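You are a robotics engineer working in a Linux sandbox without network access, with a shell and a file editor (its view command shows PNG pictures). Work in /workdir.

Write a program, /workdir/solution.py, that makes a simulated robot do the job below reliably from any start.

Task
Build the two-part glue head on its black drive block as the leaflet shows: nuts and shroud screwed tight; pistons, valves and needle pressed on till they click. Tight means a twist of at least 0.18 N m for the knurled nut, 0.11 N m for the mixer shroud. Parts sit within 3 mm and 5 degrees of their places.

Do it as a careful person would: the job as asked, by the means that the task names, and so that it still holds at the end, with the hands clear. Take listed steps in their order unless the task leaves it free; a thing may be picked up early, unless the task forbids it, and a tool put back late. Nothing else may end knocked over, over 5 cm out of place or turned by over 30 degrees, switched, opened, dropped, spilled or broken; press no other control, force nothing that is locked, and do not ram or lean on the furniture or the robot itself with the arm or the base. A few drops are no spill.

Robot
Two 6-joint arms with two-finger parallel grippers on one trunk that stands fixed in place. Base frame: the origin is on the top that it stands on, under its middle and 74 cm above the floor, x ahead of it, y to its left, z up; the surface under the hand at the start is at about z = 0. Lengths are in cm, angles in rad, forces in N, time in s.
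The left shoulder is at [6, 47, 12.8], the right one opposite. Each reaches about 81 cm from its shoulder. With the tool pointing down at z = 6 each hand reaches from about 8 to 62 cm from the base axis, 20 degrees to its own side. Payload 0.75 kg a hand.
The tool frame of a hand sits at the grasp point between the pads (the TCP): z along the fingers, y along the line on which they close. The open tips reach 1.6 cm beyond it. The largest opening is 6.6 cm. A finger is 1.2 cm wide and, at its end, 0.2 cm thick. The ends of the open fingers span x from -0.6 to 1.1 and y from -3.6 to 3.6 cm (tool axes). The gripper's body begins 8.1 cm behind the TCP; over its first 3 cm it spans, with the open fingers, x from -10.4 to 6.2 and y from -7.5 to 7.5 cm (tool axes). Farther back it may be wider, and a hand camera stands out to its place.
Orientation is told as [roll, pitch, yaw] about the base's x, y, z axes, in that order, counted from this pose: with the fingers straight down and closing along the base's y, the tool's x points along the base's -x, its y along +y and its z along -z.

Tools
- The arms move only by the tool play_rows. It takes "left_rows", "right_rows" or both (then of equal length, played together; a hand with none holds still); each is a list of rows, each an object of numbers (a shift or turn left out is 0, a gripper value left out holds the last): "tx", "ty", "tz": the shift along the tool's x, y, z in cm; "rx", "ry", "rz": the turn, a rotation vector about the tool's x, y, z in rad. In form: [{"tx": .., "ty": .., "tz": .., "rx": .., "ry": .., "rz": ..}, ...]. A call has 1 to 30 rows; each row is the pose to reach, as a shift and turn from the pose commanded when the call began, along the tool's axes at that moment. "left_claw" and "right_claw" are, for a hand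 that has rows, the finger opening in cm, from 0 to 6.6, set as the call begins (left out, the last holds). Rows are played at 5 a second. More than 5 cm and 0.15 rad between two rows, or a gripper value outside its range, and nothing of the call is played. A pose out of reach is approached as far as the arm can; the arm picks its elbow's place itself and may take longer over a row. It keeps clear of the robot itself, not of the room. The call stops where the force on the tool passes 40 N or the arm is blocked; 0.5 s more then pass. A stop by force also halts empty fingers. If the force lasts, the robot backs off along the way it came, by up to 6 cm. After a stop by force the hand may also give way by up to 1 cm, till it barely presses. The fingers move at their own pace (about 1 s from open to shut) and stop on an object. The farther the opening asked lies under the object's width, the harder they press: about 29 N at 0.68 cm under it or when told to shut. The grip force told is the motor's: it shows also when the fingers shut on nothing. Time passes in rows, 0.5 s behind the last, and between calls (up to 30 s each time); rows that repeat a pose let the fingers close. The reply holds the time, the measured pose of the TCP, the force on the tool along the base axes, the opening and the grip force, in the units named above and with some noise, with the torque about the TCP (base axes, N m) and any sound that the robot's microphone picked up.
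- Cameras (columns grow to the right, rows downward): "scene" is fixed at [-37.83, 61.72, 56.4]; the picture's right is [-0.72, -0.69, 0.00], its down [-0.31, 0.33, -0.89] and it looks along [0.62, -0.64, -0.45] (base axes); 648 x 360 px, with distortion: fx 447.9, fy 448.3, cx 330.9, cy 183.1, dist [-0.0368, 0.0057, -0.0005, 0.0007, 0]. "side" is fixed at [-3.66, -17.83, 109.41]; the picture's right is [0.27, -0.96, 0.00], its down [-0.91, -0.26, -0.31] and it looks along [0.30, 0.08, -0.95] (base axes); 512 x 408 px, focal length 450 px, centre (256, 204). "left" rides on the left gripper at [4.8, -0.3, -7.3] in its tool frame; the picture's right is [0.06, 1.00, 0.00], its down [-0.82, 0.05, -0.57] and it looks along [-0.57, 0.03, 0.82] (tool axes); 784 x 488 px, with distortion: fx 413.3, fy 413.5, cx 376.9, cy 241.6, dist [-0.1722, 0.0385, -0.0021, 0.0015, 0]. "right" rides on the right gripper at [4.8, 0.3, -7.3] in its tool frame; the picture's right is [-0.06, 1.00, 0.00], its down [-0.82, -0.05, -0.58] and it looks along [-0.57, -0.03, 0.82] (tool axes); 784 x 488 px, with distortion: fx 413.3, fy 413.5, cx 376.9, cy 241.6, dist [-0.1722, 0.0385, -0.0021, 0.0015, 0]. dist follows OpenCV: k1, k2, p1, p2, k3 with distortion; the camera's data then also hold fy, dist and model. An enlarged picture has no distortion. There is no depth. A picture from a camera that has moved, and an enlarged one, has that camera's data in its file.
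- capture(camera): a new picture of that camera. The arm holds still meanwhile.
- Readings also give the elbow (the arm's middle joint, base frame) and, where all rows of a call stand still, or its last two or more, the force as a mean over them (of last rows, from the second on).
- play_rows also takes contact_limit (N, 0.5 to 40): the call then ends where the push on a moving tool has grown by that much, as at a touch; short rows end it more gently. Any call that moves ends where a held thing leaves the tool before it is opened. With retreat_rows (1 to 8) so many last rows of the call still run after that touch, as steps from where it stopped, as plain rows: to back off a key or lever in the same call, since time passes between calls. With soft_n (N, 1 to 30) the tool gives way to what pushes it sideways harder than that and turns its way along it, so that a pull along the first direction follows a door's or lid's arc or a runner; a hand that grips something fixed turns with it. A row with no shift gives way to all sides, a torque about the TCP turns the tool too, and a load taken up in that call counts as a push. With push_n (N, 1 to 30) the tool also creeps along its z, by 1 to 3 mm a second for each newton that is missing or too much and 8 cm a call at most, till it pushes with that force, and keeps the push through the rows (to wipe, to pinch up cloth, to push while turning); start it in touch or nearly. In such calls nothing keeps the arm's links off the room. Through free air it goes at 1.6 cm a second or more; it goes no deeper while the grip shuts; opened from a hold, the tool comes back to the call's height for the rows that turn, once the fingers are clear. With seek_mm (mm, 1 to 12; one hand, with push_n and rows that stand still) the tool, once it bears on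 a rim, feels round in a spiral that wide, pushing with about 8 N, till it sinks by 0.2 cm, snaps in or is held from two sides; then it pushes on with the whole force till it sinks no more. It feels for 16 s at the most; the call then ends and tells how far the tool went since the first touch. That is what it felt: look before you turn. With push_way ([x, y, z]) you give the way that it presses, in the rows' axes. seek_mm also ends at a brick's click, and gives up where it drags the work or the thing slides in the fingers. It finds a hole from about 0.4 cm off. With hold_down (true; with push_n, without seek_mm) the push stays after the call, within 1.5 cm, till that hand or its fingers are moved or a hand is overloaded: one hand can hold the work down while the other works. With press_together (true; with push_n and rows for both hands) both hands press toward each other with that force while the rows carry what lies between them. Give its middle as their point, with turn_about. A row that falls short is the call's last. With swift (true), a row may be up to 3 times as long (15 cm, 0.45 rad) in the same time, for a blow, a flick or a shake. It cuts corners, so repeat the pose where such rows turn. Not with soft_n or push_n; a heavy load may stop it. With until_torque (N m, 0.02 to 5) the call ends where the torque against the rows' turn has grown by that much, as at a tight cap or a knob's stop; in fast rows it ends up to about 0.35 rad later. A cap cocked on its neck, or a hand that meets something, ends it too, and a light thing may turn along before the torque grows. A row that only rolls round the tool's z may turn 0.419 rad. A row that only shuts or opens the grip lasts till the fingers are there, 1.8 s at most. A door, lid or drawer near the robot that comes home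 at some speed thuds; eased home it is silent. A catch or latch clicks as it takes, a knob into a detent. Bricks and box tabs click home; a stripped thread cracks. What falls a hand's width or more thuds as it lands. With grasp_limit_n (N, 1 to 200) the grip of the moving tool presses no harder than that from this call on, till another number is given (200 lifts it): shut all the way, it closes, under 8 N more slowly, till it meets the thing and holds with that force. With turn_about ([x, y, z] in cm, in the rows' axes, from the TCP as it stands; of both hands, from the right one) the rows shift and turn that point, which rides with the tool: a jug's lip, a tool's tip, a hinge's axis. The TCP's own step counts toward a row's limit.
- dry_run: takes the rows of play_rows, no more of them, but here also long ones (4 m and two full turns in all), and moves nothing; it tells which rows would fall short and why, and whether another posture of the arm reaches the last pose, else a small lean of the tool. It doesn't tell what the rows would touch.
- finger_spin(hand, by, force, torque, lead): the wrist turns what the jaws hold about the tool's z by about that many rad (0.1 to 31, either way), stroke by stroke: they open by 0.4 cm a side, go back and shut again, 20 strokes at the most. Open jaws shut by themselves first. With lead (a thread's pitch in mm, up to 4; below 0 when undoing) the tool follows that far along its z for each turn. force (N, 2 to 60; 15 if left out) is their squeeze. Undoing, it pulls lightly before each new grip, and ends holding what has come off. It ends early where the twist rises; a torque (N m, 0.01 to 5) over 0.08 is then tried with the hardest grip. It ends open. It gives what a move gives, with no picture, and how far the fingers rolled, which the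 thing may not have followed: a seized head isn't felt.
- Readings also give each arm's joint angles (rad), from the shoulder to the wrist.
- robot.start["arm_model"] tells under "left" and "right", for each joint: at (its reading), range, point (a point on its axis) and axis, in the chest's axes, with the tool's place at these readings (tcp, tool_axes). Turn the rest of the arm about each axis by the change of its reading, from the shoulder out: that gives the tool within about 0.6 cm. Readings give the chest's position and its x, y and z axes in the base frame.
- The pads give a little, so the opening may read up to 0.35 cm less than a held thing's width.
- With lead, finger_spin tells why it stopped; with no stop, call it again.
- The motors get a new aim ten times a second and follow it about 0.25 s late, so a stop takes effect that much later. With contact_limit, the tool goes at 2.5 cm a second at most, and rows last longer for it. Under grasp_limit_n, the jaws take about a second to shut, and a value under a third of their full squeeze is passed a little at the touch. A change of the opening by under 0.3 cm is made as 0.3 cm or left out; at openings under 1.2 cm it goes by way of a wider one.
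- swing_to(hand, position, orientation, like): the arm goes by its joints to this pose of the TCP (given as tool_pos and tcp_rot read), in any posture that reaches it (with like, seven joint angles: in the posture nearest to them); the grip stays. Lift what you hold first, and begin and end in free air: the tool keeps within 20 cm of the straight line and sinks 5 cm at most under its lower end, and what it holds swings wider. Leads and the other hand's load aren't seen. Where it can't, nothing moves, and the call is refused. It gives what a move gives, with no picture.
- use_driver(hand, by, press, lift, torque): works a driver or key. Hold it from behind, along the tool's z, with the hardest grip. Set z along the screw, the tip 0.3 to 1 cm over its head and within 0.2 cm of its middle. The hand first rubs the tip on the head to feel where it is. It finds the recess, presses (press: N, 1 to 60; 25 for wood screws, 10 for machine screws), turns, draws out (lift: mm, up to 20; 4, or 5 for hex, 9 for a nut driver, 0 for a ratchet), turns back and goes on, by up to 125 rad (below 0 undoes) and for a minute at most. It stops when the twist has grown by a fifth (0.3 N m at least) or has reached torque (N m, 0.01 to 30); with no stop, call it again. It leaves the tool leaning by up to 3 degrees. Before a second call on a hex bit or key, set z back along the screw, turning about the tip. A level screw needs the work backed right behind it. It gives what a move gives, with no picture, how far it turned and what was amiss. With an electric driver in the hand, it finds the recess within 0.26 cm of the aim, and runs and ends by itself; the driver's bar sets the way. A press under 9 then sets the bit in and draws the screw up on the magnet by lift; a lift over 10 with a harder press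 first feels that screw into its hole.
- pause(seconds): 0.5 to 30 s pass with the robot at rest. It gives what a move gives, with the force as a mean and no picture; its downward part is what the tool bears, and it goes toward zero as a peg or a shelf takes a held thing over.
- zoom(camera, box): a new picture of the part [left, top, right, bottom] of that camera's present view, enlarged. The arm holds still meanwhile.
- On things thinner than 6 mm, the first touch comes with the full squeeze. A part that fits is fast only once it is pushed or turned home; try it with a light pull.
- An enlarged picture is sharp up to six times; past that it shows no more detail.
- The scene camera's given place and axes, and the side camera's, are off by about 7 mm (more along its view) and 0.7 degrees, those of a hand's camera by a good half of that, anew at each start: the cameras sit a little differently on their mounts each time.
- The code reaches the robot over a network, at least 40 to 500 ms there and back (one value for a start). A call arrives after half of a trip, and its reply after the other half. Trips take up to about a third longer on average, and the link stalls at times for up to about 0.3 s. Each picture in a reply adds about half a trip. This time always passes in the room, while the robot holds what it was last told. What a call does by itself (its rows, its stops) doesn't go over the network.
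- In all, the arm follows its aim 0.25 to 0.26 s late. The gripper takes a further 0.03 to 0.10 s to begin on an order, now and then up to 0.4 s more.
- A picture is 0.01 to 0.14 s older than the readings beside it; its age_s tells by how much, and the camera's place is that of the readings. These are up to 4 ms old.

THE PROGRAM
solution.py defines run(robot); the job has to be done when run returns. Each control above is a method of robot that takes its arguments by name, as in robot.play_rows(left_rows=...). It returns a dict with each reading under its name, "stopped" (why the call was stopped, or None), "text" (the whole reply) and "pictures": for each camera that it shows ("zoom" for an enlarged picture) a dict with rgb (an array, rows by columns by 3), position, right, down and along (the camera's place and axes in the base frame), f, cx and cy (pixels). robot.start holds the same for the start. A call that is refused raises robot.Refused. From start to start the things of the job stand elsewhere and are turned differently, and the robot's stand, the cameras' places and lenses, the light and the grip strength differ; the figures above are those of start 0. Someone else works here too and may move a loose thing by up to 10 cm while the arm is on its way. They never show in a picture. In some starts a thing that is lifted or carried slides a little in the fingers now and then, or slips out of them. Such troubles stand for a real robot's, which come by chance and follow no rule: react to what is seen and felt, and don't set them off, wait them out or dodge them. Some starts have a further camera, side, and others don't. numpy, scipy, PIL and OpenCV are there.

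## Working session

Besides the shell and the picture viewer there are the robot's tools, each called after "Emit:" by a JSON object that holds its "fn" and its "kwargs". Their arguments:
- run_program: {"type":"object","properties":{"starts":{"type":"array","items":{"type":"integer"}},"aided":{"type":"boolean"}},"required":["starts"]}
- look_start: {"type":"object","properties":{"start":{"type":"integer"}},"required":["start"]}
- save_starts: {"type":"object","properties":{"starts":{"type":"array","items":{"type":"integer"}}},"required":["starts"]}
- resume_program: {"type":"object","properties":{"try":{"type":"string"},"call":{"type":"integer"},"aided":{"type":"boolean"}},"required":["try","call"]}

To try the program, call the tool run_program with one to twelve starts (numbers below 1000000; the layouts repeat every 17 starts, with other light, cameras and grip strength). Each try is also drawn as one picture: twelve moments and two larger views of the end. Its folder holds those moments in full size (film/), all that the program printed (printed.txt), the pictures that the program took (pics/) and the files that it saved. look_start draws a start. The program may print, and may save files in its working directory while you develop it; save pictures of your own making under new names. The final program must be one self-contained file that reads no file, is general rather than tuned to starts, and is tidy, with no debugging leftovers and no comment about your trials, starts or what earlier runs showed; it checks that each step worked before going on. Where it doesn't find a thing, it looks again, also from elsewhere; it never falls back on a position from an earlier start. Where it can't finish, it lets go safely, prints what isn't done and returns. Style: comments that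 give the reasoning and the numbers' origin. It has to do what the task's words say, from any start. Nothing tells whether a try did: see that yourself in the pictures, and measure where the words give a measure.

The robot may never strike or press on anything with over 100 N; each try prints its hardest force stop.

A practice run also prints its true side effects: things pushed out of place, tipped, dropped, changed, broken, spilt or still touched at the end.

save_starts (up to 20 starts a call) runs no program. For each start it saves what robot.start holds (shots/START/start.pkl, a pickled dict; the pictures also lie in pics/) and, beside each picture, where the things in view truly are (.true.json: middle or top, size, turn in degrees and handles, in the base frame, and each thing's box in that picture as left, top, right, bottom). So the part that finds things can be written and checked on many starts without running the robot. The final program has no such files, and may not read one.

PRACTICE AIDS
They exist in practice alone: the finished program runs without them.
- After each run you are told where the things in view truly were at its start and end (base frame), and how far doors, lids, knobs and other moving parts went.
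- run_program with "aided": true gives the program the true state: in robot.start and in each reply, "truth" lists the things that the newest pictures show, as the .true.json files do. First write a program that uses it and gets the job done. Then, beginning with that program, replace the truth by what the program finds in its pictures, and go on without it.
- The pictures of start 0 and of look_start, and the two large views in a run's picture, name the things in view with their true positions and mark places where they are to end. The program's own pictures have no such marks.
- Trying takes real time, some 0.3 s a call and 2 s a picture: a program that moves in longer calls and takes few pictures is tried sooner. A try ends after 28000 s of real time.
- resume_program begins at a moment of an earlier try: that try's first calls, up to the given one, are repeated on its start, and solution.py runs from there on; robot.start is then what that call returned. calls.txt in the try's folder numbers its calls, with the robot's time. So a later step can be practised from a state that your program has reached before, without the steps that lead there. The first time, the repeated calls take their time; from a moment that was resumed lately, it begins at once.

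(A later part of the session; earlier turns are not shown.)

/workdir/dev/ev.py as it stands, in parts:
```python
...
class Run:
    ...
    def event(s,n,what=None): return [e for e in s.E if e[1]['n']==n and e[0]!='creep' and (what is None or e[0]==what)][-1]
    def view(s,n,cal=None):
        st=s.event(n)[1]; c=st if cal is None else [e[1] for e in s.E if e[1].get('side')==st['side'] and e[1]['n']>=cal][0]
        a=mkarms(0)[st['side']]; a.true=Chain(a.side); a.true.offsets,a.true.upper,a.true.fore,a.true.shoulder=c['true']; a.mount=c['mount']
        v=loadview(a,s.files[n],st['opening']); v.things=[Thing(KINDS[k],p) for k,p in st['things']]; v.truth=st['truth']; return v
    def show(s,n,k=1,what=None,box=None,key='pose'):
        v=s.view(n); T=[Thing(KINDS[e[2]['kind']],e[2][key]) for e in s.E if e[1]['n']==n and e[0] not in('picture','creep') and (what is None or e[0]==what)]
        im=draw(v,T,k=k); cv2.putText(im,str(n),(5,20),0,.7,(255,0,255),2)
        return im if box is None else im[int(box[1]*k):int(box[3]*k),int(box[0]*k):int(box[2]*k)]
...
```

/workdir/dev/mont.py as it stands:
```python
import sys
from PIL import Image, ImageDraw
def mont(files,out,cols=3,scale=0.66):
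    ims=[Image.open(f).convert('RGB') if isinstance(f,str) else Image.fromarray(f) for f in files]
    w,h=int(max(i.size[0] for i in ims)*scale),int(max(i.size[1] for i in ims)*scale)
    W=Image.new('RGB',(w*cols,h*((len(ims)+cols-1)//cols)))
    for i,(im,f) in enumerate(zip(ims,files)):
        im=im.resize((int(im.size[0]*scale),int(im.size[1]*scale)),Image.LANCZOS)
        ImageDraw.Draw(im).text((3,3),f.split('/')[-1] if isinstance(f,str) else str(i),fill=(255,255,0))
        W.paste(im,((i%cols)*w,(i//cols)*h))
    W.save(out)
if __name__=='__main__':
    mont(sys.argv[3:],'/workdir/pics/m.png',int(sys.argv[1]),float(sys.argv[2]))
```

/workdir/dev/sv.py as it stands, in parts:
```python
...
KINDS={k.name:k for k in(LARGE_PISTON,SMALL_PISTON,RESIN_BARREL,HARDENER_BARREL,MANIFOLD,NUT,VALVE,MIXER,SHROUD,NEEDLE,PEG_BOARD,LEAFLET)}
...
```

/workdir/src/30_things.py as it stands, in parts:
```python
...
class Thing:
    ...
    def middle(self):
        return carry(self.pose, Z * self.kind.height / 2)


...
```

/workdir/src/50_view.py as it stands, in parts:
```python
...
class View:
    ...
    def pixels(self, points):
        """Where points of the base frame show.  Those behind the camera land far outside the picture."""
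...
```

```bash
cd /workdir && cat src/60_cell.py src/70_handling.py
```

```text
# ---------------------------------------------------------------- the work cell

def slab(x0, x1, top):
    return Thing(Kind('slab', boxes=[((x1 - x0) / 2, 60, 0, top, 0)]), pose([(x0 + x1) / 2, 0, 0]))


# Until things are found the hands stay above whatever may be there: the tie rods are 11.6 cm high, the
# leaflet at the back 26.5.  Bins and boxes stand in a row behind the work area.
UNSEEN, STORES = [slab(0, 56, 13), slab(43, 70, 27)], [slab(51.5, 70, 9)]
# Big and gaudy things are looked for first, so that they can't be taken for the small and pale ones.
TO_FIND = [LEAFLET, PEG_BOARD, MANIFOLD, RESIN_BARREL, HARDENER_BARREL, NUT, NUT, VALVE, VALVE, SHROUD,
           LARGE_PISTON, SMALL_PISTON, MIXER, NEEDLE]
# Seen from 37 cm, these spots cover one arm's half of the table about twice over.
SURVEY_SPOTS = np.array([[40, 11, 0], [24, 11, 0], [8, 11, 0], [8, 34, 0], [24, 34, 0], [40, 34, 0.]])
# A right fit finds over half of a thing's edges and has a score near 1; wrong ones stay well under that.
GOOD_FIT, LIKELY, SURE = .45, .75, .95


class Cell:
    """The two arms, and what is known of the things on the table."""

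    def __init__(self, robot):
        self.robot, self.block = robot, None
        self.arms = [Arm(robot, side) for side in ('left', 'right')]
        self.things = [Thing(POST, pose())] + [Thing(STAND, pose([6, y, 0])) for y in (47, -47)]
        self.keep_out = UNSEEN
        self.random = np.random.default_rng(0)

    def known(self, *without):
        return [thing for thing in self.things if thing not in without]

    def room(self, *without):
        return Room(self.known(*without) + self.keep_out)

    def travel(self, arm, goal, opening=OPEN, holding=None):
        """Takes a hand to a posture.  holding: the part in its fingers, and the part's pose in the tool's frame."""
        if joint_room(goal) < -.03:
            raise Trouble('out of reach')
        if holding:
            part, held = holding
            balls = part.kind.balls()
            path = self.room(part).route(arm, goal, arm.opening, np.c_[carry(held, balls[:, :3]), balls[:, 3]])
        else:
            path = self.room().route(arm, goal, max(opening, arm.opening))
        if not arm.follow(path, claw=None if holding else opening):
            raise Trouble('the hand was stopped on its way')

    def park(self, *arms):
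        """Takes hands aside, out of the other one's way and sight."""
        for arm in arms:
            aside = pose([30, -42 * arm.chain.mirror, 28], TOOL_DOWN)
            if np.linalg.norm(gap(aside, arm.tool())[:3]) > 8:
                self.travel(arm, arm.solve(aside), arm.claw)

    def other(self, arm):
        return self.arms[arm is self.arms[0]]

    def picture(self, arm):
        view = View(arm, self.robot.capture(camera=arm.side)['pictures'][arm.side])
        log('picture', arm, view)  # DEV
        arm.q = view.q
        return view

    def look_from(self, arm, posture):
        self.park(self.other(arm))
        self.travel(arm, posture)
        return self.picture(arm)

    def look_at(self, target, distances, arms=None, whim=0.):
        """A picture from nearly above a place, with little travel.  With whim, from another side each time."""
        room, choices = Room(self.things + UNSEEN), []
        for farther in 0, 8, 16:
            for arm in arms or self.arms:
                postures = viewpoints(arm, room, target, np.add(distances, farther), .5 + farther / 40)
                steep = -(arm.tool(postures) @ arm.mount)[:, 2, 2]
                costs = np.linalg.norm((postures - arm.q) * JOINT_LEVERS, axis=1) / 30 - 6 * steep
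                choices += [(cost + whim * self.random.random(), arm, q) for cost, q in zip(costs, postures)]
            if choices:
                return self.look_from(*min(choices, key=lambda choice: choice[0])[1:])
        raise Trouble('no hand can look at that place')

    def spot_block(self, view):
        """Fits the block in a picture from an arm whose errors aren't known, so that the table seems off by 3 cm."""
        colours = [view.unexplained([])]
        fits = [Fit(Thing(BLOCK, where), [view], pose(carry(where, 2 * Z), view.pose[:3, :3]),
                    [.4, .4, 1.5, .05, .05, .05], starts=32)
                for table in (0, -3, 3) for where in guesses(BLOCK, STANDING, [view], colours, [], 4, table)
                if where[0, 0] > 0]   # it is bolted down with its letters towards the robot
        if fits:
            best = max(fits, key=lambda fit: fit.quality * fit.amount ** .5)
            return Fit(Thing(BLOCK, best.pose), [view], view.pose, [.2, .2, .5, .005, .005, .01])

    def calibrate_arm(self, arm, sightings):
        """Looks at the block from afar, then from postures as unlike as can be.  Gives the views and their fits."""
        for attempt in range(5):
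            view = self.look_at(np.array([22., 0, 3]), (38, 44), [arm], whim=attempt)
            fit = self.spot_block(view)
            log('first', fit)  # DEV
            if not fit or fit.quality < GOOD_FIT + .05 or fit.amount < 100:
                continue
            level = pose(fit.pose[:3, 3] * [1, 1, 0], about(2, turn_of(fit.pose)[2]))
            block = fit.thing = self.block or Thing(BLOCK, level)
            own = [(view, fit)]
            calibrate(sightings + own)
            postures = viewpoints(arm, self.room(), carry(block.pose, 4 * Z), (20, 28), .9)
            weights = np.array([3, 2, 2, 1, 1, .6])
            postures = list(postures[scattered(postures * weights, 6, [arm.q * weights])])
            while postures:
                view = self.look_from(arm, postures.pop(np.abs(np.array(postures) - arm.q).max(1).argmin()))
                fit = Fit(block, [view], view.pose, np.repeat([1.2, .05], 3) / (1 + len(own)), starts=48)
                log('cal', fit)  # DEV
                if fit.quality > GOOD_FIT:
                    own.append((view, fit))
                    calibrate(sightings + own)
            if len(own) > 4:
                self.block = block
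                return own
        raise Trouble('the drive block was not found')

    def recalibrate(self, views, landmarks):
        """Calibrates the arms anew with every good sighting of these level things."""
        sightings = []
        for view in views:
            view.place()
            for thing in landmarks:
                fit = Fit(thing, [view], view.pose, [.2, .2, .2, .005, .005, .005], self.things, starts=8)
                if fit.amount > .6 * thing.kind.radius + 6 and fit.quality > GOOD_FIT + .03:
                    sightings.append((view, fit))
        misfits = calibrate(sightings)
        log('recal', misfits)  # DEV
        for view in views:
            view.place()

    def search(self, kind, views, spots, attitudes, known):
        """Finds a thing in the views.  Takes a close look where in doubt, and looks at the spots if it is not there."""
        spots, examined = list(spots), []
        while True:
            fits = find(kind, views, known, attitudes) if views else []
            log('find', kind, fits)  # DEV
            rivals = [fit for fit in fits if fit.score > max(fits[0].score - .15, LIKELY - .2)]
            places = [Thing(kind, fit.pose).middle for fit in rivals]
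            clear = rivals and rivals[0].score > SURE and np.ptp(places, axis=0).max() < 2
            doubtful = [place for place in places if all(np.linalg.norm(place - other) > 4 for other in examined)]
            if doubtful and not clear and kind.radius < 8.5 and len(examined) < 6:
                examined.append(doubtful[0])
                views.append(self.look_at(doubtful[0], (19, 24)))
            elif rivals and rivals[0].score > LIKELY:
                return rivals[0].pose
            elif spots:
                views.append(self.look_at(spots.pop(0), (30, 38), whim=2.))
            else:
                return None

    def survey(self):
        """Calibrates the arms, and finds the block, the parts and what stands in the way."""
        sightings, views = [], []
        for arm in self.arms:
            sightings += self.calibrate_arm(arm, sightings)
            views += [self.look_at(spot * [1, -arm.chain.mirror, 1], (34, 40), [arm]) for spot in SURVEY_SPOTS]
        self.things.append(self.block)
        close = [view for view, _ in sightings]
        self.recalibrate(close + views, [self.block])
        for kind in TO_FIND:
            attitudes = [LYING] if kind is LEAFLET else [STANDING] if kind is PEG_BOARD else [STANDING, LYING]
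            where = self.search(kind, views, self.everywhere() * (kind is not PEG_BOARD), attitudes, self.things)
            if where is not None:
                self.things.append(Thing(kind, where, 1. if kind is LEAFLET else .25))
            elif kind is not PEG_BOARD:
                raise Trouble(f'the {kind.name} was not found')
        # Things that stand on the table tie the calibration down far from the block.
        loose = [thing for thing in self.things if thing.kind in TO_FIND]
        landmarks = [thing for thing in loose if thing.pose[2, 2] > .99 and thing.pose[2, 3] < .3]
        for thing in landmarks:
            thing.pose = pose(thing.pose[:3, 3] * [1, 1, 0], about(2, turn_of(thing.pose)[2]))
        self.recalibrate(close + views, [self.block] + landmarks)
        for thing in loose:
            if thing not in landmarks:
                thing.pose = settle(thing, views, self.things, .15).pose
        self.keep_out = STORES

    def everywhere(self, near=np.zeros(3)):
        """The spots that cover the table, the nearest first."""
        return sorted(np.r_[SURVEY_SPOTS, SURVEY_SPOTS * [1, -1, 1]], key=lambda spot: np.linalg.norm(spot - near))

    def find_again(self, part, near):
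        """Finds a part that was moved or has fallen, and is likely to be near a place."""
        around = near * [1, 1, 0] + np.array([[0, 0, 0], [6, 6, 0], [6, -6, 0], [-6, -6, 0], [-6, 6, 0]])
        where = self.search(part.kind, [], list(around) + self.everywhere(near), [STANDING, LYING, UPSIDE_DOWN],
                            self.known(part))
        if where is None:
            raise Trouble(f'the {part.kind.name} is lost')
        part.pose = where
# ---------------------------------------------------------------- handling a part

HOVER = 1.3   # how high a part's foot stops over its seat's mouth while it is measured
# Snaps take about 12 N, and from about 17 N on a part slides between the pads.
GRIP_BEARS = 14.5


class Lost(Trouble):
    """A part is not where it was thought to be."""


def widest(arm, room, tool, width):
    """The opening that leaves most room on both sides of the fingers at this tool pose."""
    openings = np.minimum(width + np.array([SPARE, 1.2, 2.]), OPEN)
    clear = room.clearance(arm, np.tile(arm.solve(tool), (3, 1)), openings)
    return openings[np.argmax(np.minimum(clear, (openings - width) / 2) + 1e-3 * openings)]


def lookout(arm, room, above, part, opening):
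    """A posture at or behind the pose above a part, from which the camera has the part well in its picture."""
    for back in 0, 2, 4, 7:
        tool = above @ pose(-back * Z)
        x, y, z = carry(inverse(tool @ arm.mount), part.middle)
        q = arm.solve(tool)
        if abs(y / z) < .36 and joint_room(q) > 0 and (not back or room.clearance(arm, q, opening)[0] > .5):
            return q
    return arm.solve(above)


class Hand:
    """One arm at work on one part, from taking it to letting it go."""

    def __init__(self, cell, part, plan):
        self.cell, self.part, self.plan, self.arm = cell, part, plan, plan.arm
        self.held = None   # the part's pose in the tool's frame
        self.width = 0.    # the opening with the part between the pads
        self.room = cell.room(part)

    def take(self):
        """Takes a last look at the part, grips and lifts it.  Tells False if the plan no longer fits its place."""
        cell, arm, part, plan = self.cell, self.arm, self.part, self.plan
        tool = plan.start @ plan.grasp.pose
        opening = widest(arm, self.room, tool, plan.grasp.width)
        cell.park(cell.other(arm))
        cell.travel(arm, lookout(arm, self.room, shifted(tool, Z * plan.lift), part, opening), opening)
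        view = cell.picture(arm)
        fit = settle(part, [view], cell.known(part), .25)
        log('before', part, fit, view)  # DEV
        if fit.quality < .35:
            raise Lost('it is not where it was')
        moved, part.pose = fit.pose @ inverse(part.pose), fit.pose
        plan.start, before, tool = moved @ plan.start, tool, moved @ tool
        if np.linalg.norm(gap(tool, before) * np.repeat([1, 3], 3)) > .8:
            return False
        if np.hypot(*arm.miss(tool)[:2]) > .6:
            arm.slide(shifted(tool, Z * plan.lift))
        if not arm.arrive(tool):
            self.let_go(opening, plan.lift)
            raise Lost('the fingers did not get round it')
        held = inverse(arm.tool()) @ plan.start
        if plan.grasp.makeshift:   # the pads will square it up, and it is laid down that much turned
            askew = (heading_of(arm.tool()[:3, 1]) - heading_of(plan.start[:3, 2]) + np.pi / 4) % (np.pi / 2) - np.pi / 4
            start, plan.goal = (swung(where, Z * plan.grasp.hold, askew) for where in (plan.start, plan.goal))
            held = inverse(arm.tool()) @ start
        arm.grip(0, 5, grasp_limit_n=200)
        log('gripped', part, arm, tool)  # DEV
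        least = .8 if plan.grasp.makeshift else plan.grasp.width - .45
        if not least < arm.opening < plan.grasp.width + .2:
            self.let_go(opening, plan.lift)
            raise Lost('the fingers did not shut on it')
        # Shutting has drawn it to the middle between the pads.
        self.held, self.width = shifted(held, -Y * carry(held, Z * plan.grasp.hold)[1]), arm.opening
        arm.slide(shifted(tool, Z * plan.lift), 2)
        return True

    def holds(self):
        return self.held is not None and self.arm.opening > min(self.width - .3, .5 * self.width)

    def bring(self, where, height):
        """Carries the part to above a place, and sees there how it now sits in the fingers.  Gives the view."""
        arm = self.arm
        self.cell.travel(arm, arm.solve(shifted(where @ inverse(self.held), Z * height)), holding=(self.part, self.held))
        if not self.holds():
            raise Lost('it slipped out of the fingers')
        view = self.cell.picture(arm)
        # Between the pads it can shift, and swivel about the line on which they close.
        part = Thing(self.part.kind, view.tool @ self.held)
        pinch = pose(carry(part.pose, Z * self.plan.grasp.hold), view.tool[:3, :3])
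        fit = Fit(part, [view], pinch, [.25, .05, .25, .03, .12, .03], starts=48)
        if fit.quality < GOOD_FIT + .1:   # it may have slid
            wide = Fit(part, [view], pinch, [.5, .06, .7, .05, .3, .05], starts=160)
            fit = wide if wide.quality > fit.quality + .08 else fit
        log('in hand', self.part, fit, view)  # DEV
        if fit.quality < .33:
            raise Trouble('it is not seen in the fingers')
        self.held = inverse(view.tool) @ fit.pose
        return view

    def tool_for(self, where):
        """The tool pose that puts the part at a place."""
        tool = where @ inverse(self.held)
        q = self.arm.solve(tool)
        if joint_room(q) < -.03 or self.room.clearance(self.arm, q, self.arm.opening)[0] < -.35:
            raise Trouble('it has slid too far in the fingers')
        return tool

    def let_go(self, opening, rise):
        arm, self.held = self.arm, None
        arm.relax()
        arm.grip(opening, 3)
        arm.slide(shifted(arm.tool(), Z * rise), 2)

    def leave(self, rise):
        """Lets go of the part where it is."""
        self.part.pose = self.arm.tool() @ self.held
        self.let_go(widest(self.arm, self.room, self.arm.tool(), self.plan.grasp.width), rise)

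    def set_down(self, where, rise):
        self.bring(where, 2.)
        self.arm.creep(self.tool_for(where), .1, self.held[:3, 3])
        self.leave(rise)
        self.part.pose = where

    def put_back(self):
        """Returns the part to where it was taken from, by feel, as it isn't known just how it is held."""
        arm, tool = self.arm, self.plan.start @ self.plan.grasp.pose
        self.cell.travel(arm, arm.solve(shifted(tool, Z * self.plan.lift)), holding=(self.part, self.held))
        for height in np.arange(self.plan.lift - .5, -.2, -.5):
            arm.slide(shifted(tool, Z * height))
            if arm.bearing() > TOUCH:
                break
        self.leave(self.plan.lift)

    def insert(self, step, anchor, attempt):
        """Brings the part over its seat, and feeds it in.  The seat is measured in the same picture as the part."""
        arm, part, seat = self.arm, self.part, self.plan.goal
        view = self.bring(seat, step.entry + HOVER)
        others = self.cell.known(part) + [Thing(part.kind, view.tool @ self.held)]
        fit = Fit(anchor, [view], view.pose, [.1, .1, .1, .004, .004, .004], others)
        log('anchor', anchor, fit, view)  # DEV
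        if fit.quality > GOOD_FIT - .1:
            seat = fit.pose @ inverse(anchor.pose) @ seat
        # After two misses, aim a little aside: the same measurement would miss in the same way.
        aside = about(2, 2.4 * attempt)[:, 0] * .06 * np.sqrt(max(attempt - 1, 0))
        goal, foot = self.tool_for(shifted(seat, aside)), self.held[:3, 3]
        arm.clicked = False
        arm.creep(shifted(goal, Z * (step.entry + .12)), .035, foot)
        log('entry', part, arm, goal, foot)  # DEV

        def height():
            return -arm.miss(goal, foot)[2]

        # A soft arm that is sent 6 mm on presses with a few newtons only, if the part stands on a rim.
        for level in np.linspace(max(step.entry - .6, step.rest), step.rest, 1 + int(step.entry / 2)):
            arm.follow(arm.line(shifted(goal, Z * level), .38), .4, free=False)
            log('down', part, arm, goal, foot)  # DEV
            if height() > level + .3 and not arm.clicked:
                arm.press(8, goal, foot)
                log('shove', part, arm, goal, foot)  # DEV
                if height() > max(level + .3, step.entry - .25) and not arm.clicked:
                    raise Trouble('it did not go in')
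        for force in step.forces:
            if step.clicks:
                over = arm.clicked or height() < -.2 or step.knock and arm.bearing() > GRIP_BEARS
            else:
                over = height() < step.rest + .12
            if over:
                break
            arm.press(force, goal, foot)
            log('press %d' % force, part, arm, goal, foot)  # DEV
        # What hasn't clicked may stay, if it is well in its hole and can be pushed from above.
        if not arm.clicked and (height() > step.rest + (.65 if step.knock else .3) or step.clicks and not step.knock):
            raise Trouble('it did not go home')
        self.leave(self.plan.rise)
        part.home = step.clicks and arm.clicked
        part.pose = shifted(self.plan.goal, Z * (.4 if step.clicks and not part.home else step.rest))
```

```bash
cd /workdir && cat src/75_screwing.py src/80_job.py; cat exp/dev.py; cat dev/inh.py; cat dev/ev.py; cat dev/lg.sh
```

```text
# ---------------------------------------------------------------- pressing and screwing what sits on its seat

STROKE = 5.5                      # rad: nearly the whole range of the last joint
TIPS = np.array([.25, 0, 1.6])    # the middle of the shut fingers' ends


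def upright_hand(room, spot, point, opening, rolls):
    """The arm and tool pose that bring a point of the tool to a spot, as upright as reach allows.

    The hand has room there at each of these angles of the last joint, and stands at the first.
    """
    arms, room = room
    choices = []
    for arm in arms:
        for lean in 0, .05, .1, .15, .2, .26, .33:
            tools = pose(spot, about(2, np.arange(0, 6.28, .4)) @ about(1, lean) @ TOOL_DOWN) @ pose(-Z * point[2])
            q = arm.solve(np.array([shifted(tools, Z * up) for up in (0, 4)]))
            q[..., 5] = 0
            for spare, posture in zip(joint_room(q).min(0), q[0]):
                if spare > 0:
                    choices.append((20 * lean + max(1 - spare / .08, 0) + 2 * max(1.1 - posture[2], 0), arm, posture))
    for _, arm, posture in sorted(choices, key=lambda choice: choice[0]):
        sweep = posture + np.outer(np.multiply(rolls, arm.chain.mirror), np.eye(6)[5])
        if room.clearance(arm, sweep, opening).min() > 0:
            return arm, arm.tool(sweep[0]) @ pose(-point * [1, 1, 0])
    raise Trouble('no hand gets at it from above')


def on_seat(cell, part, views):
    """Fits a part that sits on its seat: there it can't be far off sideways, but may stand too high."""
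    fit = Fit(part, views, pose(part.pose[:3, 3]), [.08, .08, .3, .03, .03, 1e-3], cell.known(part), starts=32)
    log('seated', part, fit, views[-1])  # DEV
    return fit


def hover_over(cell, arm, tool, rise, opening, part):
    """Takes a hand to above a tool pose at a seated part.  Gives that pose as the picture from there corrects it."""
    cell.park(cell.other(arm))
    cell.travel(arm, arm.solve(shifted(tool, Z * rise)), opening)
    fit = on_seat(cell, part, [cell.picture(arm)])
    if fit.quality < .3:
        raise Lost('it is not on its seat')
    top = Z * part.kind.height
    return shifted(tool, carry(fit.pose, top) - carry(part.pose, top))


def push_home(cell, part):
    """Presses a part down with the shut fingertips till it clicks: they can't slide off it as a grip would."""
    arm, tool = upright_hand((cell.arms, cell.room(part)), carry(part.pose, Z * part.kind.height), TIPS, 0., [0.])
    tool = hover_over(cell, arm, tool, 3., 3., part)
    arm.grip(0, 4)
    arm.clicked = False
    arm.creep(shifted(tool, -.2 * Z), .06, TIPS)
    for force in range(7, 29, 3):
        if arm.clicked or np.hypot(*arm.miss(tool, TIPS)[:2]) > .45:
            break
        arm.press(force, tool, TIPS)
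        log('push %d' % force, part, arm, tool, TIPS)  # DEV
    arm.relax()
    arm.slide(shifted(arm.tool(), 3 * Z), 2)
    part.home = arm.clicked
    if not part.home:
        raise Trouble('it did not click')


def twist(arm):
    """The torque with which the hand tightens."""
    return -arm.torque @ arm.tool()[:3, 2]


def screw(cell, part, step):
    """Runs a part down its thread with a light grip, stroke by stroke, and tightens it with a firm one."""
    opening, rise = part.kind.width + 1, part.kind.height - step.turn_at + 2.5
    arm, tool = upright_hand((cell.arms, cell.room(part)), carry(part.pose, Z * step.turn_at), Z, opening,
                             np.linspace(-STROKE / 2, STROKE / 2, 14))
    tool = hover_over(cell, arm, tool, rise, opening, part)
    turned = 0.

    def take_anew(roll):
        """Opens, winds the wrist back and finds the part's middle again, from which the soft arm drifts."""
        arm.roll(roll - arm.chain.mirror * arm.q[5], opening, 3)
        sunk = step.rest * min(turned / (2 * np.pi * step.turns), 1)
        goal = shifted(tool, -Z * sunk) @ pose(rotation=about(2, roll + STROKE / 2))
        miss = arm.miss(goal, Z)
        if (np.hypot(*miss[:2]) > .15 or abs(miss[2]) > .25) and not arm.arrive(goal, Z):
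            raise Trouble('the fingers did not get round it')

    def tighten():
        """Small turns, each of which adds some 0.04 N m.  One reading is noisy, so two have to agree."""
        arm.relax()
        take_anew(-1.5)
        arm.grip(0, 5, grasp_limit_n=200)
        readings = [0.]
        while len(readings) < 20:
            arm.roll(.06 if readings[-1] < step.torque else .01)
            readings.append(twist(arm))
            log('twist', part, arm, tool, turned)  # DEV
            if np.mean(readings[-2:]) > step.torque:
                return True
        return False

    try:
        if not arm.arrive(tool, Z):
            raise Trouble('the fingers did not get round it')
        for _ in range(int(step.turns * 2 * np.pi / STROKE) + 6):
            before = arm.q[5]
            stopped = not arm.roll(STROKE, 0, 5, until_torque=.07, grasp_limit_n=14)
            turned += abs(arm.q[5] - before)
            log('stroke', part, arm, tool, turned)  # DEV
            if abs(arm.opening - part.kind.width) > .4:
                raise Lost('the fingers did not shut on it')
            if stopped and tighten():
                part.home = True
                return
            take_anew(-STROKE / 2)
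        raise Trouble('it did not get tight')
    finally:
        arm.relax()
        arm.grip(opening, 3)
        arm.slide(shifted(arm.tool(), Z * rise), 2)
        part.pose = shifted(part.pose, -Z * step.rest * min(turned / (2 * np.pi * step.turns), 1))
# ---------------------------------------------------------------- the job

class Step:
    """One part's seat in the block's frame, and how deep it goes in after the first touch (entry).

    knock: whether its top is fit to be pushed on.  rest: how high it sits before it is screwed down
    by so many turns, with the pads at the height turn_at, to this torque.
    """

    def __init__(self, kind, y, z, entry, clicks=False, knock=False, rest=0., turns=0., turn_at=0., torque=0.):
        self.kind, self.seat, self.entry, self.clicks, self.knock = kind, pose([0, y, z]), entry, clicks, knock
        self.rest, self.turns, self.turn_at, self.torque = rest, turns, turn_at, torque
        self.forces = (9, 12, 15, 18, 21, 24, 27) if clicks else (7,) if turns else (7, 11, 15)


# In the leaflet's order.  The torques lie well over those asked for, as their reading is noisy.
STEPS = [Step(LARGE_PISTON, 2.1, 4.6, 1., True, True), Step(SMALL_PISTON, -2.1, 4.6, 1., True, True),
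         Step(RESIN_BARREL, 2.1, 3.4, 3.), Step(HARDENER_BARREL, -2.1, 3.4, 3.), Step(MANIFOLD, 0, 7.9, 3.2),
         *[Step(NUT, y, 10.4, 1.2, rest=.6, turns=6.1, turn_at=1.1, torque=.29) for y in (6.4, -6.4)],
         *[Step(VALVE, y, 9.2, 1.2, True, True) for y in (2.9, -2.9)],
         Step(MIXER, 0, 12.96, .94), Step(SHROUD, 0, 12.13, 7.6, rest=.5, turns=3., turn_at=3.2, torque=.19),
         Step(NEEDLE, 0, 18.8, .9, True)]
MAX_TROUBLES = 7   # with one part, before the job is given up


class Job:
    def __init__(self, robot):
        self.cell, self.parts = Cell(robot), {}

    def seat(self, step):
        return self.cell.block.pose @ step.seat

    def entered(self, step):
        """Whether a part is in or on its seat, though perhaps not home."""
        T = inverse(self.seat(step)) @ self.parts[step].pose
        return np.hypot(*T[:2, 3]) < .4 and T[2, 2] > .98 and -.5 < T[2, 3] < step.entry

    def prepare(self):
        cell = self.cell
        cell.survey()
        for step in STEPS:   # of two parts that are alike, the one farther left goes to the left seat
            self.parts[step] = max((thing for thing in cell.known(*self.parts.values()) if thing.kind is step.kind),
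                                   key=lambda thing: thing.middle[1])

    def make_way(self, step):
        """Moves a part to a free place if it would be hard to get at once the steps before it are done."""
        cell, part = self.cell, self.parts[step]
        built = [Thing(other.kind, self.seat(other)) for other in STEPS[:STEPS.index(step)]]
        fixed = cell.known(*self.parts.values()) + cell.keep_out
        then, bare = (Station(cell.arms, Room(things), proper_grasps(part.kind), part.kind, part.pose).costs.min()
                      for things in (fixed + built, fixed))
        if built and then > min(bare + 3, 8):
            self.persist(step, lambda: self.move(step, Room(cell.known(part) + cell.keep_out + built)))

    def move(self, step, later=None):
        """Takes a part one leg towards its seat, or to a stopover that is free `later`.  Tells whether it did."""
        cell, part = self.cell, self.parts[step]
        plan = Carry(cell.arms, cell.room(part), part.kind, part.pose, self.seat(step), step.entry + HOVER, later)
        log('plan', part, plan)  # DEV
        if np.isinf(plan.cost):
            raise Trouble('no hand can take it')
        if self.entered(step):
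            plan.lift = max(plan.lift, step.entry + HOVER)
        hand = Hand(cell, part, plan)
        try:
            if not hand.take():
                return False
            if plan.to_seat:
                self.feed(hand, step)
            else:
                hand.set_down(plan.goal, plan.rise)
            return True
        except Trouble:
            if hand.held is None:
                raise
            if hand.holds():
                hand.put_back()
                raise
            part.pose = hand.arm.tool() @ hand.held
            hand.arm.slide(shifted(hand.arm.tool(), 2 * Z))
            raise Lost('it slipped out of the fingers')

    def feed(self, hand, step):
        """Tries a few times to insert the part that a hand holds, measuring anew each time."""
        manifold = next(thing for thing in self.cell.things if thing.kind is MANIFOLD)
        for attempt in range(4):
            try:
                return hand.insert(step, manifold if manifold.home and not step.kind is NUT else self.cell.block, attempt)
            except Trouble as why:
                log('trouble', why)  # DEV
                if not hand.holds():
                    raise
                height = (hand.arm.tool() @ hand.held)[2, 3] - hand.plan.goal[2, 3]
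                if height < step.entry + .5:
                    hand.arm.relax()
                    hand.arm.slide(shifted(hand.arm.tool(), Z * (step.entry + HOVER - height)))
                elif attempt:
                    raise
        raise Trouble('it does not go in')

    def check(self, step, arm):
        """Sees whether a part that has no click or thread to tell it has gone all the way down."""
        cell, part = self.cell, self.parts[step]
        views = [cell.picture(arm)]
        fit = on_seat(cell, part, views)
        if fit.quality < .35 or abs(fit.motion[2]) > .2:
            views.append(cell.look_at(part.middle, (17, 23), whim=2.))
            fit = on_seat(cell, part, views)
        if fit.quality < .3:
            raise Lost('it is not on its seat')
        part.home = fit.pose[2, 3] < self.seat(step)[2, 3] + .25
        if not part.home:
            part.pose = fit.pose
            raise Trouble('it stands too high')

    def advance(self, step):
        """Does what a part needs next.  Tells whether it is home."""
        cell, part = self.cell, self.parts[step]
        if self.entered(step) and step.turns:
            screw(cell, part, step)
        elif self.entered(step) and step.knock and self.pushes < 2:
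            self.pushes += 1
            push_home(cell, part)
        elif self.move(step) and self.entered(step):
            self.pushes = 0
            if not step.turns and not step.clicks:
                self.check(step, min(cell.arms, key=lambda arm: np.linalg.norm(arm.tool()[:3, 3] - part.middle)))
        return part.home

    def persist(self, step, action):
        """Repeats an action till it tells that it is finished, finding its part again if need be."""
        part, troubles = self.parts[step], 0
        for _ in range(3 * MAX_TROUBLES):
            try:
                if action():
                    return
            except Trouble as why:
                log('trouble', why)  # DEV
                troubles += 1
                if troubles > MAX_TROUBLES:
                    raise Trouble(f'{part.kind.name}: {why}')
                if isinstance(why, Lost):
                    self.cell.find_again(part, part.middle)
        raise Trouble(f'{part.kind.name}: it does not get to its seat')

    def build(self):
        self.prepare()
        log('surveyed', self)  # DEV
        for step in STEPS:
            self.make_way(step)
        for step in STEPS:
            self.pushes = 0
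            self.persist(step, lambda: self.advance(step))
            self.parts[step].pose = self.seat(step)
            log('done', self, step)  # DEV


def run(robot):
    job = Job(robot)
    try:
        job.build()
    except Trouble as why:
        print(f'Stopped: {why}.')
        print('Not done:', ', '.join(step.kind.name for step in STEPS if not (step in job.parts and job.parts[step].home)))
    job.cell.park(*job.cell.arms)
# development logging (appended to the program while developing)
import sys,time,traceback,pickle,os
np.set_printoptions(precision=2,suppress=True,linewidth=220)
class Rec:
    def __init__(s,robot): s.r=robot; s.start=robot.start; s.Refused=robot.Refused; s.n=0; s.truth=[]; s.clock=0; s.calls=[]
    def __getattr__(s,name):
        def f(**k):
            r=getattr(s.r,name)(**k); s.n+=1; s.clock=r.get('clock',s.clock)
            if name in('capture','zoom'): s.truth=r.get('truth') or []; s.npic=s.n
            s.calls.append((name,k,{a:b for a,b in r.items() if a not in('pictures','truth','text')}))
            x=[l[:110] for l in r['text'].split('\n') if 'heard' in l or 'stopped' in l or 'out of reach' in l]
            if x and 'torque grew' not in x[0]: out('   !',*x)
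            return r
        return f
LOG=None; REC=None; JOB=None; EVENTS=[]; SUMMARY=[]
def out(*a):
    print(REC.n if REC else 0,*a,file=LOG,flush=True)
def aligned():
    B=JOB.cell.block.pose; b=B[:2,3]; N=np.array([min((14.5,19.5,24.5),key=lambda x:abs(x-b[0])),min((-8,-3,2,7),key=lambda y:abs(y-b[1])),0]); return B@pose(-N)
def truth_of(kind,where):
    t=[o for o in REC.truth if o['name']==kind.name]
    if not t or JOB.cell.block is None: return None,None
    m=Thing(kind,where).middle; A=aligned(); o=min(t,key=lambda o:np.linalg.norm(carry(A,o['centre'])-m)); return m-carry(A,o['centre']),o
def versus(kind,where):
    e,o=truth_of(kind,where)
    return '' if o is None else 'err %s tilt %.0f/%s'%(e,np.degrees(np.arccos(where[2,2])),o['tilt'])
def state(view):
    a=view.arm; return dict(n=view.n,side=a.side,q=view.q,opening=view.opening,true=(a.true.offsets,a.true.upper,a.true.fore,a.true.shoulder),mount=a.mount,things=[(t.kind.name,t.pose) for t in JOB.cell.things],truth=view.truth)
def lean_of(G): return np.degrees(np.arccos(-G[2,2]))*np.sign(G[2,0]+1e-9)
def log(what,*a):
    if what=='picture':
        arm,view=a; view.n=REC.n; view.truth=REC.truth; d=gap(arm.tool(view.q),arm.tool()); EVENTS.append(('picture',state(view),d))
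    elif what in('first','cal'): out(what,a[0] and 'q %.2f a %.0f'%(a[0].quality,a[0].amount))
    elif what=='recal': out(what,len(a[0]),np.percentile(a[0],[50,90,100]))
    elif what=='find': out(what,a[0].name,'; '.join('%s z%.1f c%.2f q%.2f s%.2f'%(Thing(a[0],f.pose).middle[:2],f.pose[2,2],f.colour,f.quality,f.score) for f in a[1][:2]))
    elif what=='surveyed': out('surveyed at',REC.clock,'block',a[0].cell.block.pose[:2,3],'cpu %.0f'%time.process_time())
    elif what=='plan':
        part,c=a; out('PLAN',part.kind.name,part.middle,c.arm.side,'lean %.0f'%lean_of(c.grasp.pose),'*'*c.grasp.makeshift,'cost %.1f (%.1f %.1f)'%(c.cost,*c.c),'seat' if c.to_seat else ('stand' if c.goal[2,2]>.7 else 'lay',c.goal[:2,3]))
    elif what in('before','in hand','anchor','to screw','seated'):
        part,fit,view=a; m=getattr(fit,'motion',np.zeros(6)); col=getattr(fit,'colour',None)
        out(' ',what,'q %.2f a %.0f'%(fit.quality,fit.amount),m[:3],np.degrees(m[3:]).round(1),versus(part.kind,fit.pose),'' if col is None else 'c %.2f'%col)
        EVENTS.append((what,state(view),dict(kind=part.kind.name,prior=fit.thing.pose,pose=fit.pose,frame=fit.frame,play=fit.play,quality=fit.quality,others=[(t.kind.name,t.pose) for t in fit.others])))
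    elif what=='gripped': part,arm,tool=a; out('  gripped',arm.opening,gap(arm.tool(),tool)[:3],'B %.0f'%arm.bearing())
    elif what in('stroke','twist'): part,arm,tool,x=a; out('   ',what,'%.2f tw %.2f'%(x,twist(arm)),-arm.miss(tool,Z)[:3],arm.opening)
    elif what=='creep': EVENTS.append(('creep',dict(n=REC.n),(a[1],a[0].bearing(),a[0].bias.copy())))
    elif what=='trouble': out('TROUBLE',repr(a[0])); SUMMARY.append('%d:%s'%(REC.n,str(a[0])[:28]))
    elif what=='done': out('DONE',a[1].kind.name,REC.clock)
    elif len(a)==4 and isinstance(a[1],Arm):
        part,arm,goal,foot=a; m=-arm.miss(goal,foot); out('   ',what,m[:3],np.degrees(m[3:5]).round(1),'B %.0f'%arm.bearing(),arm.opening,'CLICK'*arm.clicked)
    else: out(what,*a)
_run,_Job=run,Job
class Job(_Job):
    def __init__(s,robot):
        global JOB; JOB=s; _Job.__init__(s,robot)
def run(robot):
    global LOG,REC
    LOG=open('log.txt','w'); REC=Rec(robot)
    try: _run(REC)
    except Exception: traceback.print_exc(file=LOG); SUMMARY.append(traceback.format_exc()[-200:])
    finally:
        pickle.dump((EVENTS,REC.calls),open('events.pkl','wb')); LOG.flush()
        print('done',sum(p.home for p in JOB.parts.values()),'calls',REC.n,'cpu %.0f'%time.process_time(),'|'.join(SUMMARY)[:400])
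from ev import *
import re
def cases(pats):
    for pat in pats:
      for d in sorted(glob.glob('/workdir/runs/'+pat)):
        r=Run(os.path.basename(d)); last=None
        for e in r.E:
            if e[0]=='before': last=None
            if e[0]=='in hand':
                yield r,e,last is None; last=e
def truth_err(st,kind,where):
    B=[p for k,p in st['things'] if k=='drive block'][0]; b=B[:2,3]
    N=np.array([min((14.5,19.5,24.5),key=lambda x:abs(x-b[0])),min((-8,-3,2,7),key=lambda y:abs(y-b[1])),0]); A=B@pose(-N)
    t=[o for o in st['truth'] if o['name']==kind.name]
    if not t: return None,None
    m=Thing(kind,where).middle; o=min(t,key=lambda o:np.linalg.norm(carry(A,o['centre'])-m))
    return m-carry(A,o['centre'])+[0,0,.11],np.degrees(np.arccos(np.clip(where[2,2],-1,1)))-o['tilt']
if __name__=='__main__':
    for r,e,first in cases(sys.argv[1:]):
        k=KINDS[e[2]['kind']]; R=e[2]['frame'][:3,:3]
        (p,pt),(f,ft)=truth_err(e[1],k,e[2]['prior']),truth_err(e[1],k,e[2]['pose'])
        if p is None or not first: continue
        if max(np.linalg.norm(p),np.linalg.norm(f))>.3 or max(abs(pt),abs(ft))>2.6:
            print(r.d[-11:],e[1]['n'],k.name[:12],'lean %.0f'%np.degrees(np.arccos(-R[2,2])),'prior',(p@R).round(1),'%.0f'%pt,'fit',(f@R).round(1),'%.0f'%ft,'q %.2f'%e[2]['quality'])
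"""offline access to a run's events and pictures"""
from sv import *
import os
KINDS.update({k.name:k for k in(BLOCK,POST,STAND)})
class Run:
    def __init__(s,name):
        s.d=glob.glob(f'/workdir/runs/{name}')[0]; s.E,s.calls=pickle.load(open(s.d+'/events.pkl','rb'))
        fs=sorted((f for f in glob.glob(s.d+'/pics/*.png') if not os.path.basename(f).startswith('000')),key=lambda f:int(os.path.basename(f).split('_')[0]))
        s.files=dict(zip([i+1 for i,c in enumerate(s.calls) if c[0] in('capture','zoom')],fs))
    def event(s,n,what=None): return [e for e in s.E if e[1]['n']==n and e[0]!='creep' and (what is None or e[0]==what)][-1]
    def view(s,n,cal=None):
        st=s.event(n)[1]; c=st if cal is None else [e[1] for e in s.E if e[1].get('side')==st['side'] and e[1]['n']>=cal][0]
        a=mkarms(0)[st['side']]; a.true=Chain(a.side); a.true.offsets,a.true.upper,a.true.fore,a.true.shoulder=c['true']; a.mount=c['mount']
        v=loadview(a,s.files[n],st['opening']); v.things=[Thing(KINDS[k],p) for k,p in st['things']]; v.truth=st['truth']; return v
    def show(s,n,k=1,what=None,box=None,key='pose'):
        v=s.view(n); T=[Thing(KINDS[e[2]['kind']],e[2][key]) for e in s.E if e[1]['n']==n and e[0] not in('picture','creep') and (what is None or e[0]==what)]
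        im=draw(v,T,k=k); cv2.putText(im,str(n),(5,20),0,.7,(255,0,255),2)
        return im if box is None else im[int(box[1]*k):int(box[3]*k),int(box[0]*k):int(box[2]*k)]
if __name__=='__main__':
    r=Run(sys.argv[1]); mont([r.show(int(n)) for n in sys.argv[4:]],'/tmp/a.png',int(sys.argv[2]),float(sys.argv[3]))
#!/bin/bash
# lg.sh RUN from to : log lines by call number
awk -v a=${2:-0} -v b=${3:-9999} '$1+0>=a && $1+0<=b' /workdir/runs/$1/log.txt | grep -v " find \|^[0-9]* cal\|first" | sed 's/  */ /g; s/\[ /[/g; s/ \]/]/g; s/-0\. /0 /g; s/\b0\././g' | cut -c1-150
```

```bash
cd /workdir && ls runs | tr '\n' ' ' | cut -c1-1500; echo; df -h . | tail -1; cd dev && OMP_NUM_THREADS=1 python3 inh.py '026*' '027*' | head -70
```

```text
002_start0 003_start1 004_start1 005_start1 006_start1 007_start1 008_start1 009_start1 009_start3 010_start1 011_start0 012_start2 012_start4 012_start5 013_start4 014_start1 015_start1 016_start1 017_start1 017_start6 017_start7 018_start1 019_start1 020_start1 021_start1 022_start1 023_start0 023_start1 023_start10 023_start11 023_start2 023_start3 023_start4 023_start5 023_start6 023_start7 023_start8 023_start9 024_start1 024_start3 025_start12 025_start4 025_start7 026_start12 026_start2 026_start5 027_start0 027_start1 027_start10 027_start11 027_start3 027_start4 027_start6 027_start7 027_start8 027_start9 

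/dev/vda        252G  2.7G   79G   4% /
026_start12 216 dosing needl lean 0 prior [ 0.1  0.  -0.1] -3 fit [ 0.1 -0.  -0.1] -3 q 0.60
026_start12 235 dosing needl lean 69 prior [ 0.3  0.  -0.2] -1 fit [ 0.2  0.  -0.2] -0 q 0.61
/026_start2 76 check valve lean 15 prior [-0.2  0.1 -0.3] -1 fit [-0.   0.1 -0.1] 1 q 0.69
/026_start2 123 check valve lean 35 prior [-0.  -0.1 -0. ] 0 fit [ 0.1 -0.2  0.1] 4 q 0.68
/026_start5 123 check valve lean 26 prior [ 0.4  0.3 -0.4] -3 fit [ 1.   0.2 -0.3] -12 q 0.19
/026_start5 166 check valve lean 35 prior [ 0.3 -0.1  0. ] -1 fit [ 0.  -0.2  0.2] 4 q 0.68
/026_start5 233 check valve lean 46 prior [ 0.1  0.1 -0.2] -1 fit [-0.1  0.1  0.2] 4 q 0.60
/027_start0 361 check valve lean 36 prior [ 0.1 -0.1 -0.2] -3 fit [ 0.  -0.1  0. ] 3 q 0.67
/027_start0 424 check valve lean 25 prior [ 0.2  0.1 -0.4] 1 fit [ 0.2  0.1 -0.2] 1 q 0.63
/027_start0 444 check valve lean 35 prior [-0.1  0.  -0.2] -2 fit [-0.   0.1  0.2] 4 q 0.59
/027_start1 349 check valve lean 52 prior [-0.2 -0.1 -0.3] 4 fit [ 0.1 -0.1 -0.3] 1 q 0.65
/027_start1 428 check valve lean 69 prior [ 0.2 -0.1 -0.3] -1 fit [ 0.1 -0.1 -0.1] 0 q 0.69
/027_start1 498 mixer tube lean 1 prior [0.  0.  0.1] -1 fit [-0.1  0.  -0.1] 3 q 0.43
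/027_start3 383 check valve lean 46 prior [ 0.   0.  -0.1] -1 fit [-0.   0.   0.3] 4 q 0.57
/027_start3 419 check valve lean 67 prior [-0.1 -0.1 -0.2] -1 fit [-0.  -0.1 -0.1] 4 q 0.68
/027_start4 96 check valve lean 2 prior [ 0.2 -0.1  0.3] -0 fit [-0.  -0.1 -0. ] 0 q 0.62
/027_start4 432 check valve lean 36 prior [-0.1  0.1 -0.2] -1 fit [-0.   0.1 -0. ] 3 q 0.63
/027_start6 119 small piston lean 35 prior [ 0. -0. -0.] -3 fit [ 0.1 -0.   0.2] -2 q 0.64
/027_start6 384 check valve lean 68 prior [ 0.  -0.1 -0.1] 0 fit [ 0.1 -0.1 -0.1] 3 q 0.65
/027_start6 420 check valve lean 35 prior [ 0.   0.1 -0.1] -1 fit [0.1 0.1 0.1] 4 q 0.66
/027_start6 464 check valve lean 45 prior [-0.1  0.1 -0.1] 0 fit [-0.   0.1  0.4] 8 q 0.67
/027_start7 72 dosing needl lean 28 prior [-0.1  0.1  0. ] -4 fit [-0.   0.1 -0.1] 1 q 0.64
/027_start7 116 small piston lean 12 prior [ 0.   0.  -0.1] 0 fit [-0.1 -0.  -0. ] 5 q 0.49
/027_start7 219 knurled nut lean 24 prior [ 0. -0.  0.] 0 fit [-0.1 -0.1  0. ] 3 q 0.71
/027_start8 340 check valve lean 34 prior [-0.2 -0.1 -0.1] -1 fit [-0.1 -0.1  0.1] 4 q 0.67
/027_start8 396 check valve lean 68 prior [ 0.   0.  -0.1] -3 fit [0.  0.1 0. ] -0 q 0.67
/027_start8 448 mixer tube lean 1 prior [-0.  -0.  -0.1] -0 fit [-0.1  0.  -0.1] 4 q 0.28
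/027_start8 475 mixer tube lean 0 prior [ 0.  0. -0.] 0 fit [-0.1  0.  -0. ] 4 q 0.28
/027_start8 501 mixer tube lean 0 prior [ 0.1  0.  -0.2] -1 fit [-0.1  0.  -0.1] 3 q 0.30
/027_start8 527 mixer tube lean 0 prior [ 0.2  0.  -0.5] -1 fit [ 0.1  0.  -0.1] -1 q 0.26
/027_start8 553 mixer tube lean 0 prior [ 0.2 -0.  -0.7] -1 fit [-0.  -0.  -0.6] 0 q 0.26
/027_start8 578 mixer tube lean 0 prior [ 0.3  0.  -1. ] -1 fit [-0.   0.  -0.7] 0 q 0.25
/027_start9 80 large piston lean 0 prior [ 0.3 -0.   0.2] 0 fit [ 0.  -0.  -0.1] 15 q 0.48
/027_start9 136 small piston lean 35 prior [-0.1  0.1  0.1] -1 fit [-0.   0.1 -0.1] -4 q 0.55
/027_start9 151 small piston lean 68 prior [0.1 0.  0. ] -177 fit [0.1 0.  0.2] -174 q 0.63
/027_start9 215 small piston lean 68 prior [-0.   0.   0.1] -179 fit [-0.  -0.   0.1] -178 q 0.62
/027_start9 282 small piston lean 68 prior [0.1 0.1 0. ] -180 fit [0.1 0.1 0.2] -179 q 0.62
/027_start9 348 small piston lean 68 prior [0. 0. 0.] -179 fit [0.  0.  0.2] -178 q 0.62
/027_start9 411 small piston lean 68 prior [-0.   0.1  0. ] -178 fit [-0.   0.1  0.2] -177 q 0.62
/027_start9 481 small piston lean 68 prior [0.  0.1 0. ] -179 fit [-0.   0.1  0.2] -178 q 0.62
/027_start9 546 small piston lean 68 prior [ 0.  -0.   0.1] -179 fit [ 0.  -0.   0.1] -177 q 0.63
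```

```bash
cd /workdir/dev && cat sv.py | head -60; cat > /tmp/t1.py <<'E'
from ev import *
ims=[]
def crop(r,n,key,k=4,half=55):
    e=r.event(n,'in hand'); v=r.view(n); kind=KINDS[e[2]['kind']]; c=v.pixels(Thing(kind,e[2]['prior']).middle[None])[0]
    box=[c[0]-half,c[1]-half,c[0]+half,c[1]+half]
    if key is None:
        im=cv2.resize(v.rgb,None,fx=k,fy=k,interpolation=cv2.INTER_CUBIC); return im[int(box[1]*k):int(box[3]*k),int(box[0]*k):int(box[2]*k)]
    return r.show(n,k,'in hand',box,key)
for name,n in [('027_start6',464),('027_start3',383),('027_start8',340)]:
    r=Run(name); ims+=[crop(r,n,None),crop(r,n,'prior'),crop(r,n,'pose')]
mont([cv2.resize(i,(440,440)) for i in ims],'/tmp/a.png',3,1.)
E
OMP_NUM_THREADS=1 PYTHONPATH=. python3 /tmp/t1.py
```

```text
"""offline access to the survey pictures"""
import sys,glob,pickle,json,time; sys.path[:0]=['/workdir','/workdir/dev']; sys.dont_write_bytecode=True
from solution import *
from PIL import Image
from mont import mont
np.set_printoptions(precision=2,suppress=True,linewidth=200)
KINDS={k.name:k for k in(LARGE_PISTON,SMALL_PISTON,RESIN_BARREL,HARDENER_BARREL,MANIFOLD,NUT,VALVE,MIXER,SHROUD,NEEDLE,PEG_BOARD,LEAFLET)}
def mkarms(n):
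    class R: start=pickle.load(open(f'/workdir/shots/{n%17}/start.pkl','rb'))
    return {h:Arm(R,h) for h in('left','right')}
def loadview(arm,f,opening=6.6):
    p=json.load(open(f[:-4]+'.json')); p['rgb']=np.array(Image.open(f).convert('RGB')); arm.opening=opening; v=View(arm,p); v.name=f; v.raw=p['rgb']; return v
def survey(n,run='023'):
    d=f'/workdir/runs/{run}_start{n}'; S=pickle.load(open(d+'/shots.pkl','rb')); A=mkarms(n); fs=[f for f in sorted(glob.glob(d+'/pics/*.png')) if '/000' not in f]; V=[]; T={}
    for (h,tag,p,truth,q),f in zip(S,fs):
        v=loadview(A[h],f); v.tag=tag; V.append(v)
        for o in truth or []: T[(o['name'],tuple(round(x) for x in o['centre']))]=o
    return A,V,list(T.values())
def draw(v,things,im=None,k=1,col=(255,255,0),others=()):
    if im is None: im=cv2.resize(getattr(v,'raw',v.rgb),None,fx=k,fy=k,interpolation=cv2.INTER_CUBIC)
    eye=v.pose[:3,3]
    for t in things:
        P=carry(t.pose,t.kind.edges(carry(inverse(t.pose),eye))[0]); ok=v.shows(P)
        for o in list(things)+list(others): ok&=~o.kind.hides(carry(inverse(o.pose),eye),carry(inverse(o.pose),P))
        for x in v.pixels(P[ok]): cv2.circle(im,tuple(np.round((x*k+(k-1)/2)*8).astype(int)),8,col,-1,cv2.LINE_AA,3)
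    return im
PAL=np.array([[0,90,90],[255,255,255],[40,40,40],[0,60,255],[220,0,0],[255,140,0],[255,255,0],[0,255,0],[130,100,130]],np.uint8)
def calibrated(n):
    A,V,T=survey(n); c,B=pickle.load(open(f'/workdir/dev/cal/{n}.pkl','rb'))
    for h,a in A.items(): a.true,a.mount=c[h]
    for v in V: v.place()
    return A,V,T,Thing(BLOCK,B)
def align(block):
    b=block.pose[:2,3]; N=np.array([min((14.5,19.5,24.5),key=lambda x:abs(x-b[0])),min((-8,-3,2,7),key=lambda y:abs(y-b[1])),0]); return block.pose@pose(-N)
def true_things(T,block=None):
    out=[]
    for o in T:
        if o['name'] in KINDS:
            k=KINDS[o['name']]; c=np.array(o['centre']); yaw=np.radians(o['yaw']); ly=o['tilt']>30 or k is LEAFLET
            P=resting(k,c[:2],yaw+np.pi if ly and k is not LEAFLET else yaw+np.pi/2,int(ly))
            if k not in(PEG_BOARD,LEAFLET): P[2,3]+=c[2]-carry(P,Z*k.height/2)[2] if c[2]-carry(P,Z*k.height/2)[2]>.2 else 0
            out.append(Thing(k,P if block is None else align(block)@P))
    return outTraceback (most recent call last):
  File "/tmp/t1.py", line 1, in <module>
    from ev import *
  File "/workdir/dev/ev.py", line 2, in <module>
    from sv import *
  File "/workdir/dev/sv.py", line 3, in <module>
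    from solution import *
  File "/workdir/solution.py", line 7, in <module>
    import cv2
ModuleNotFoundError: No module named 'cv2'
```

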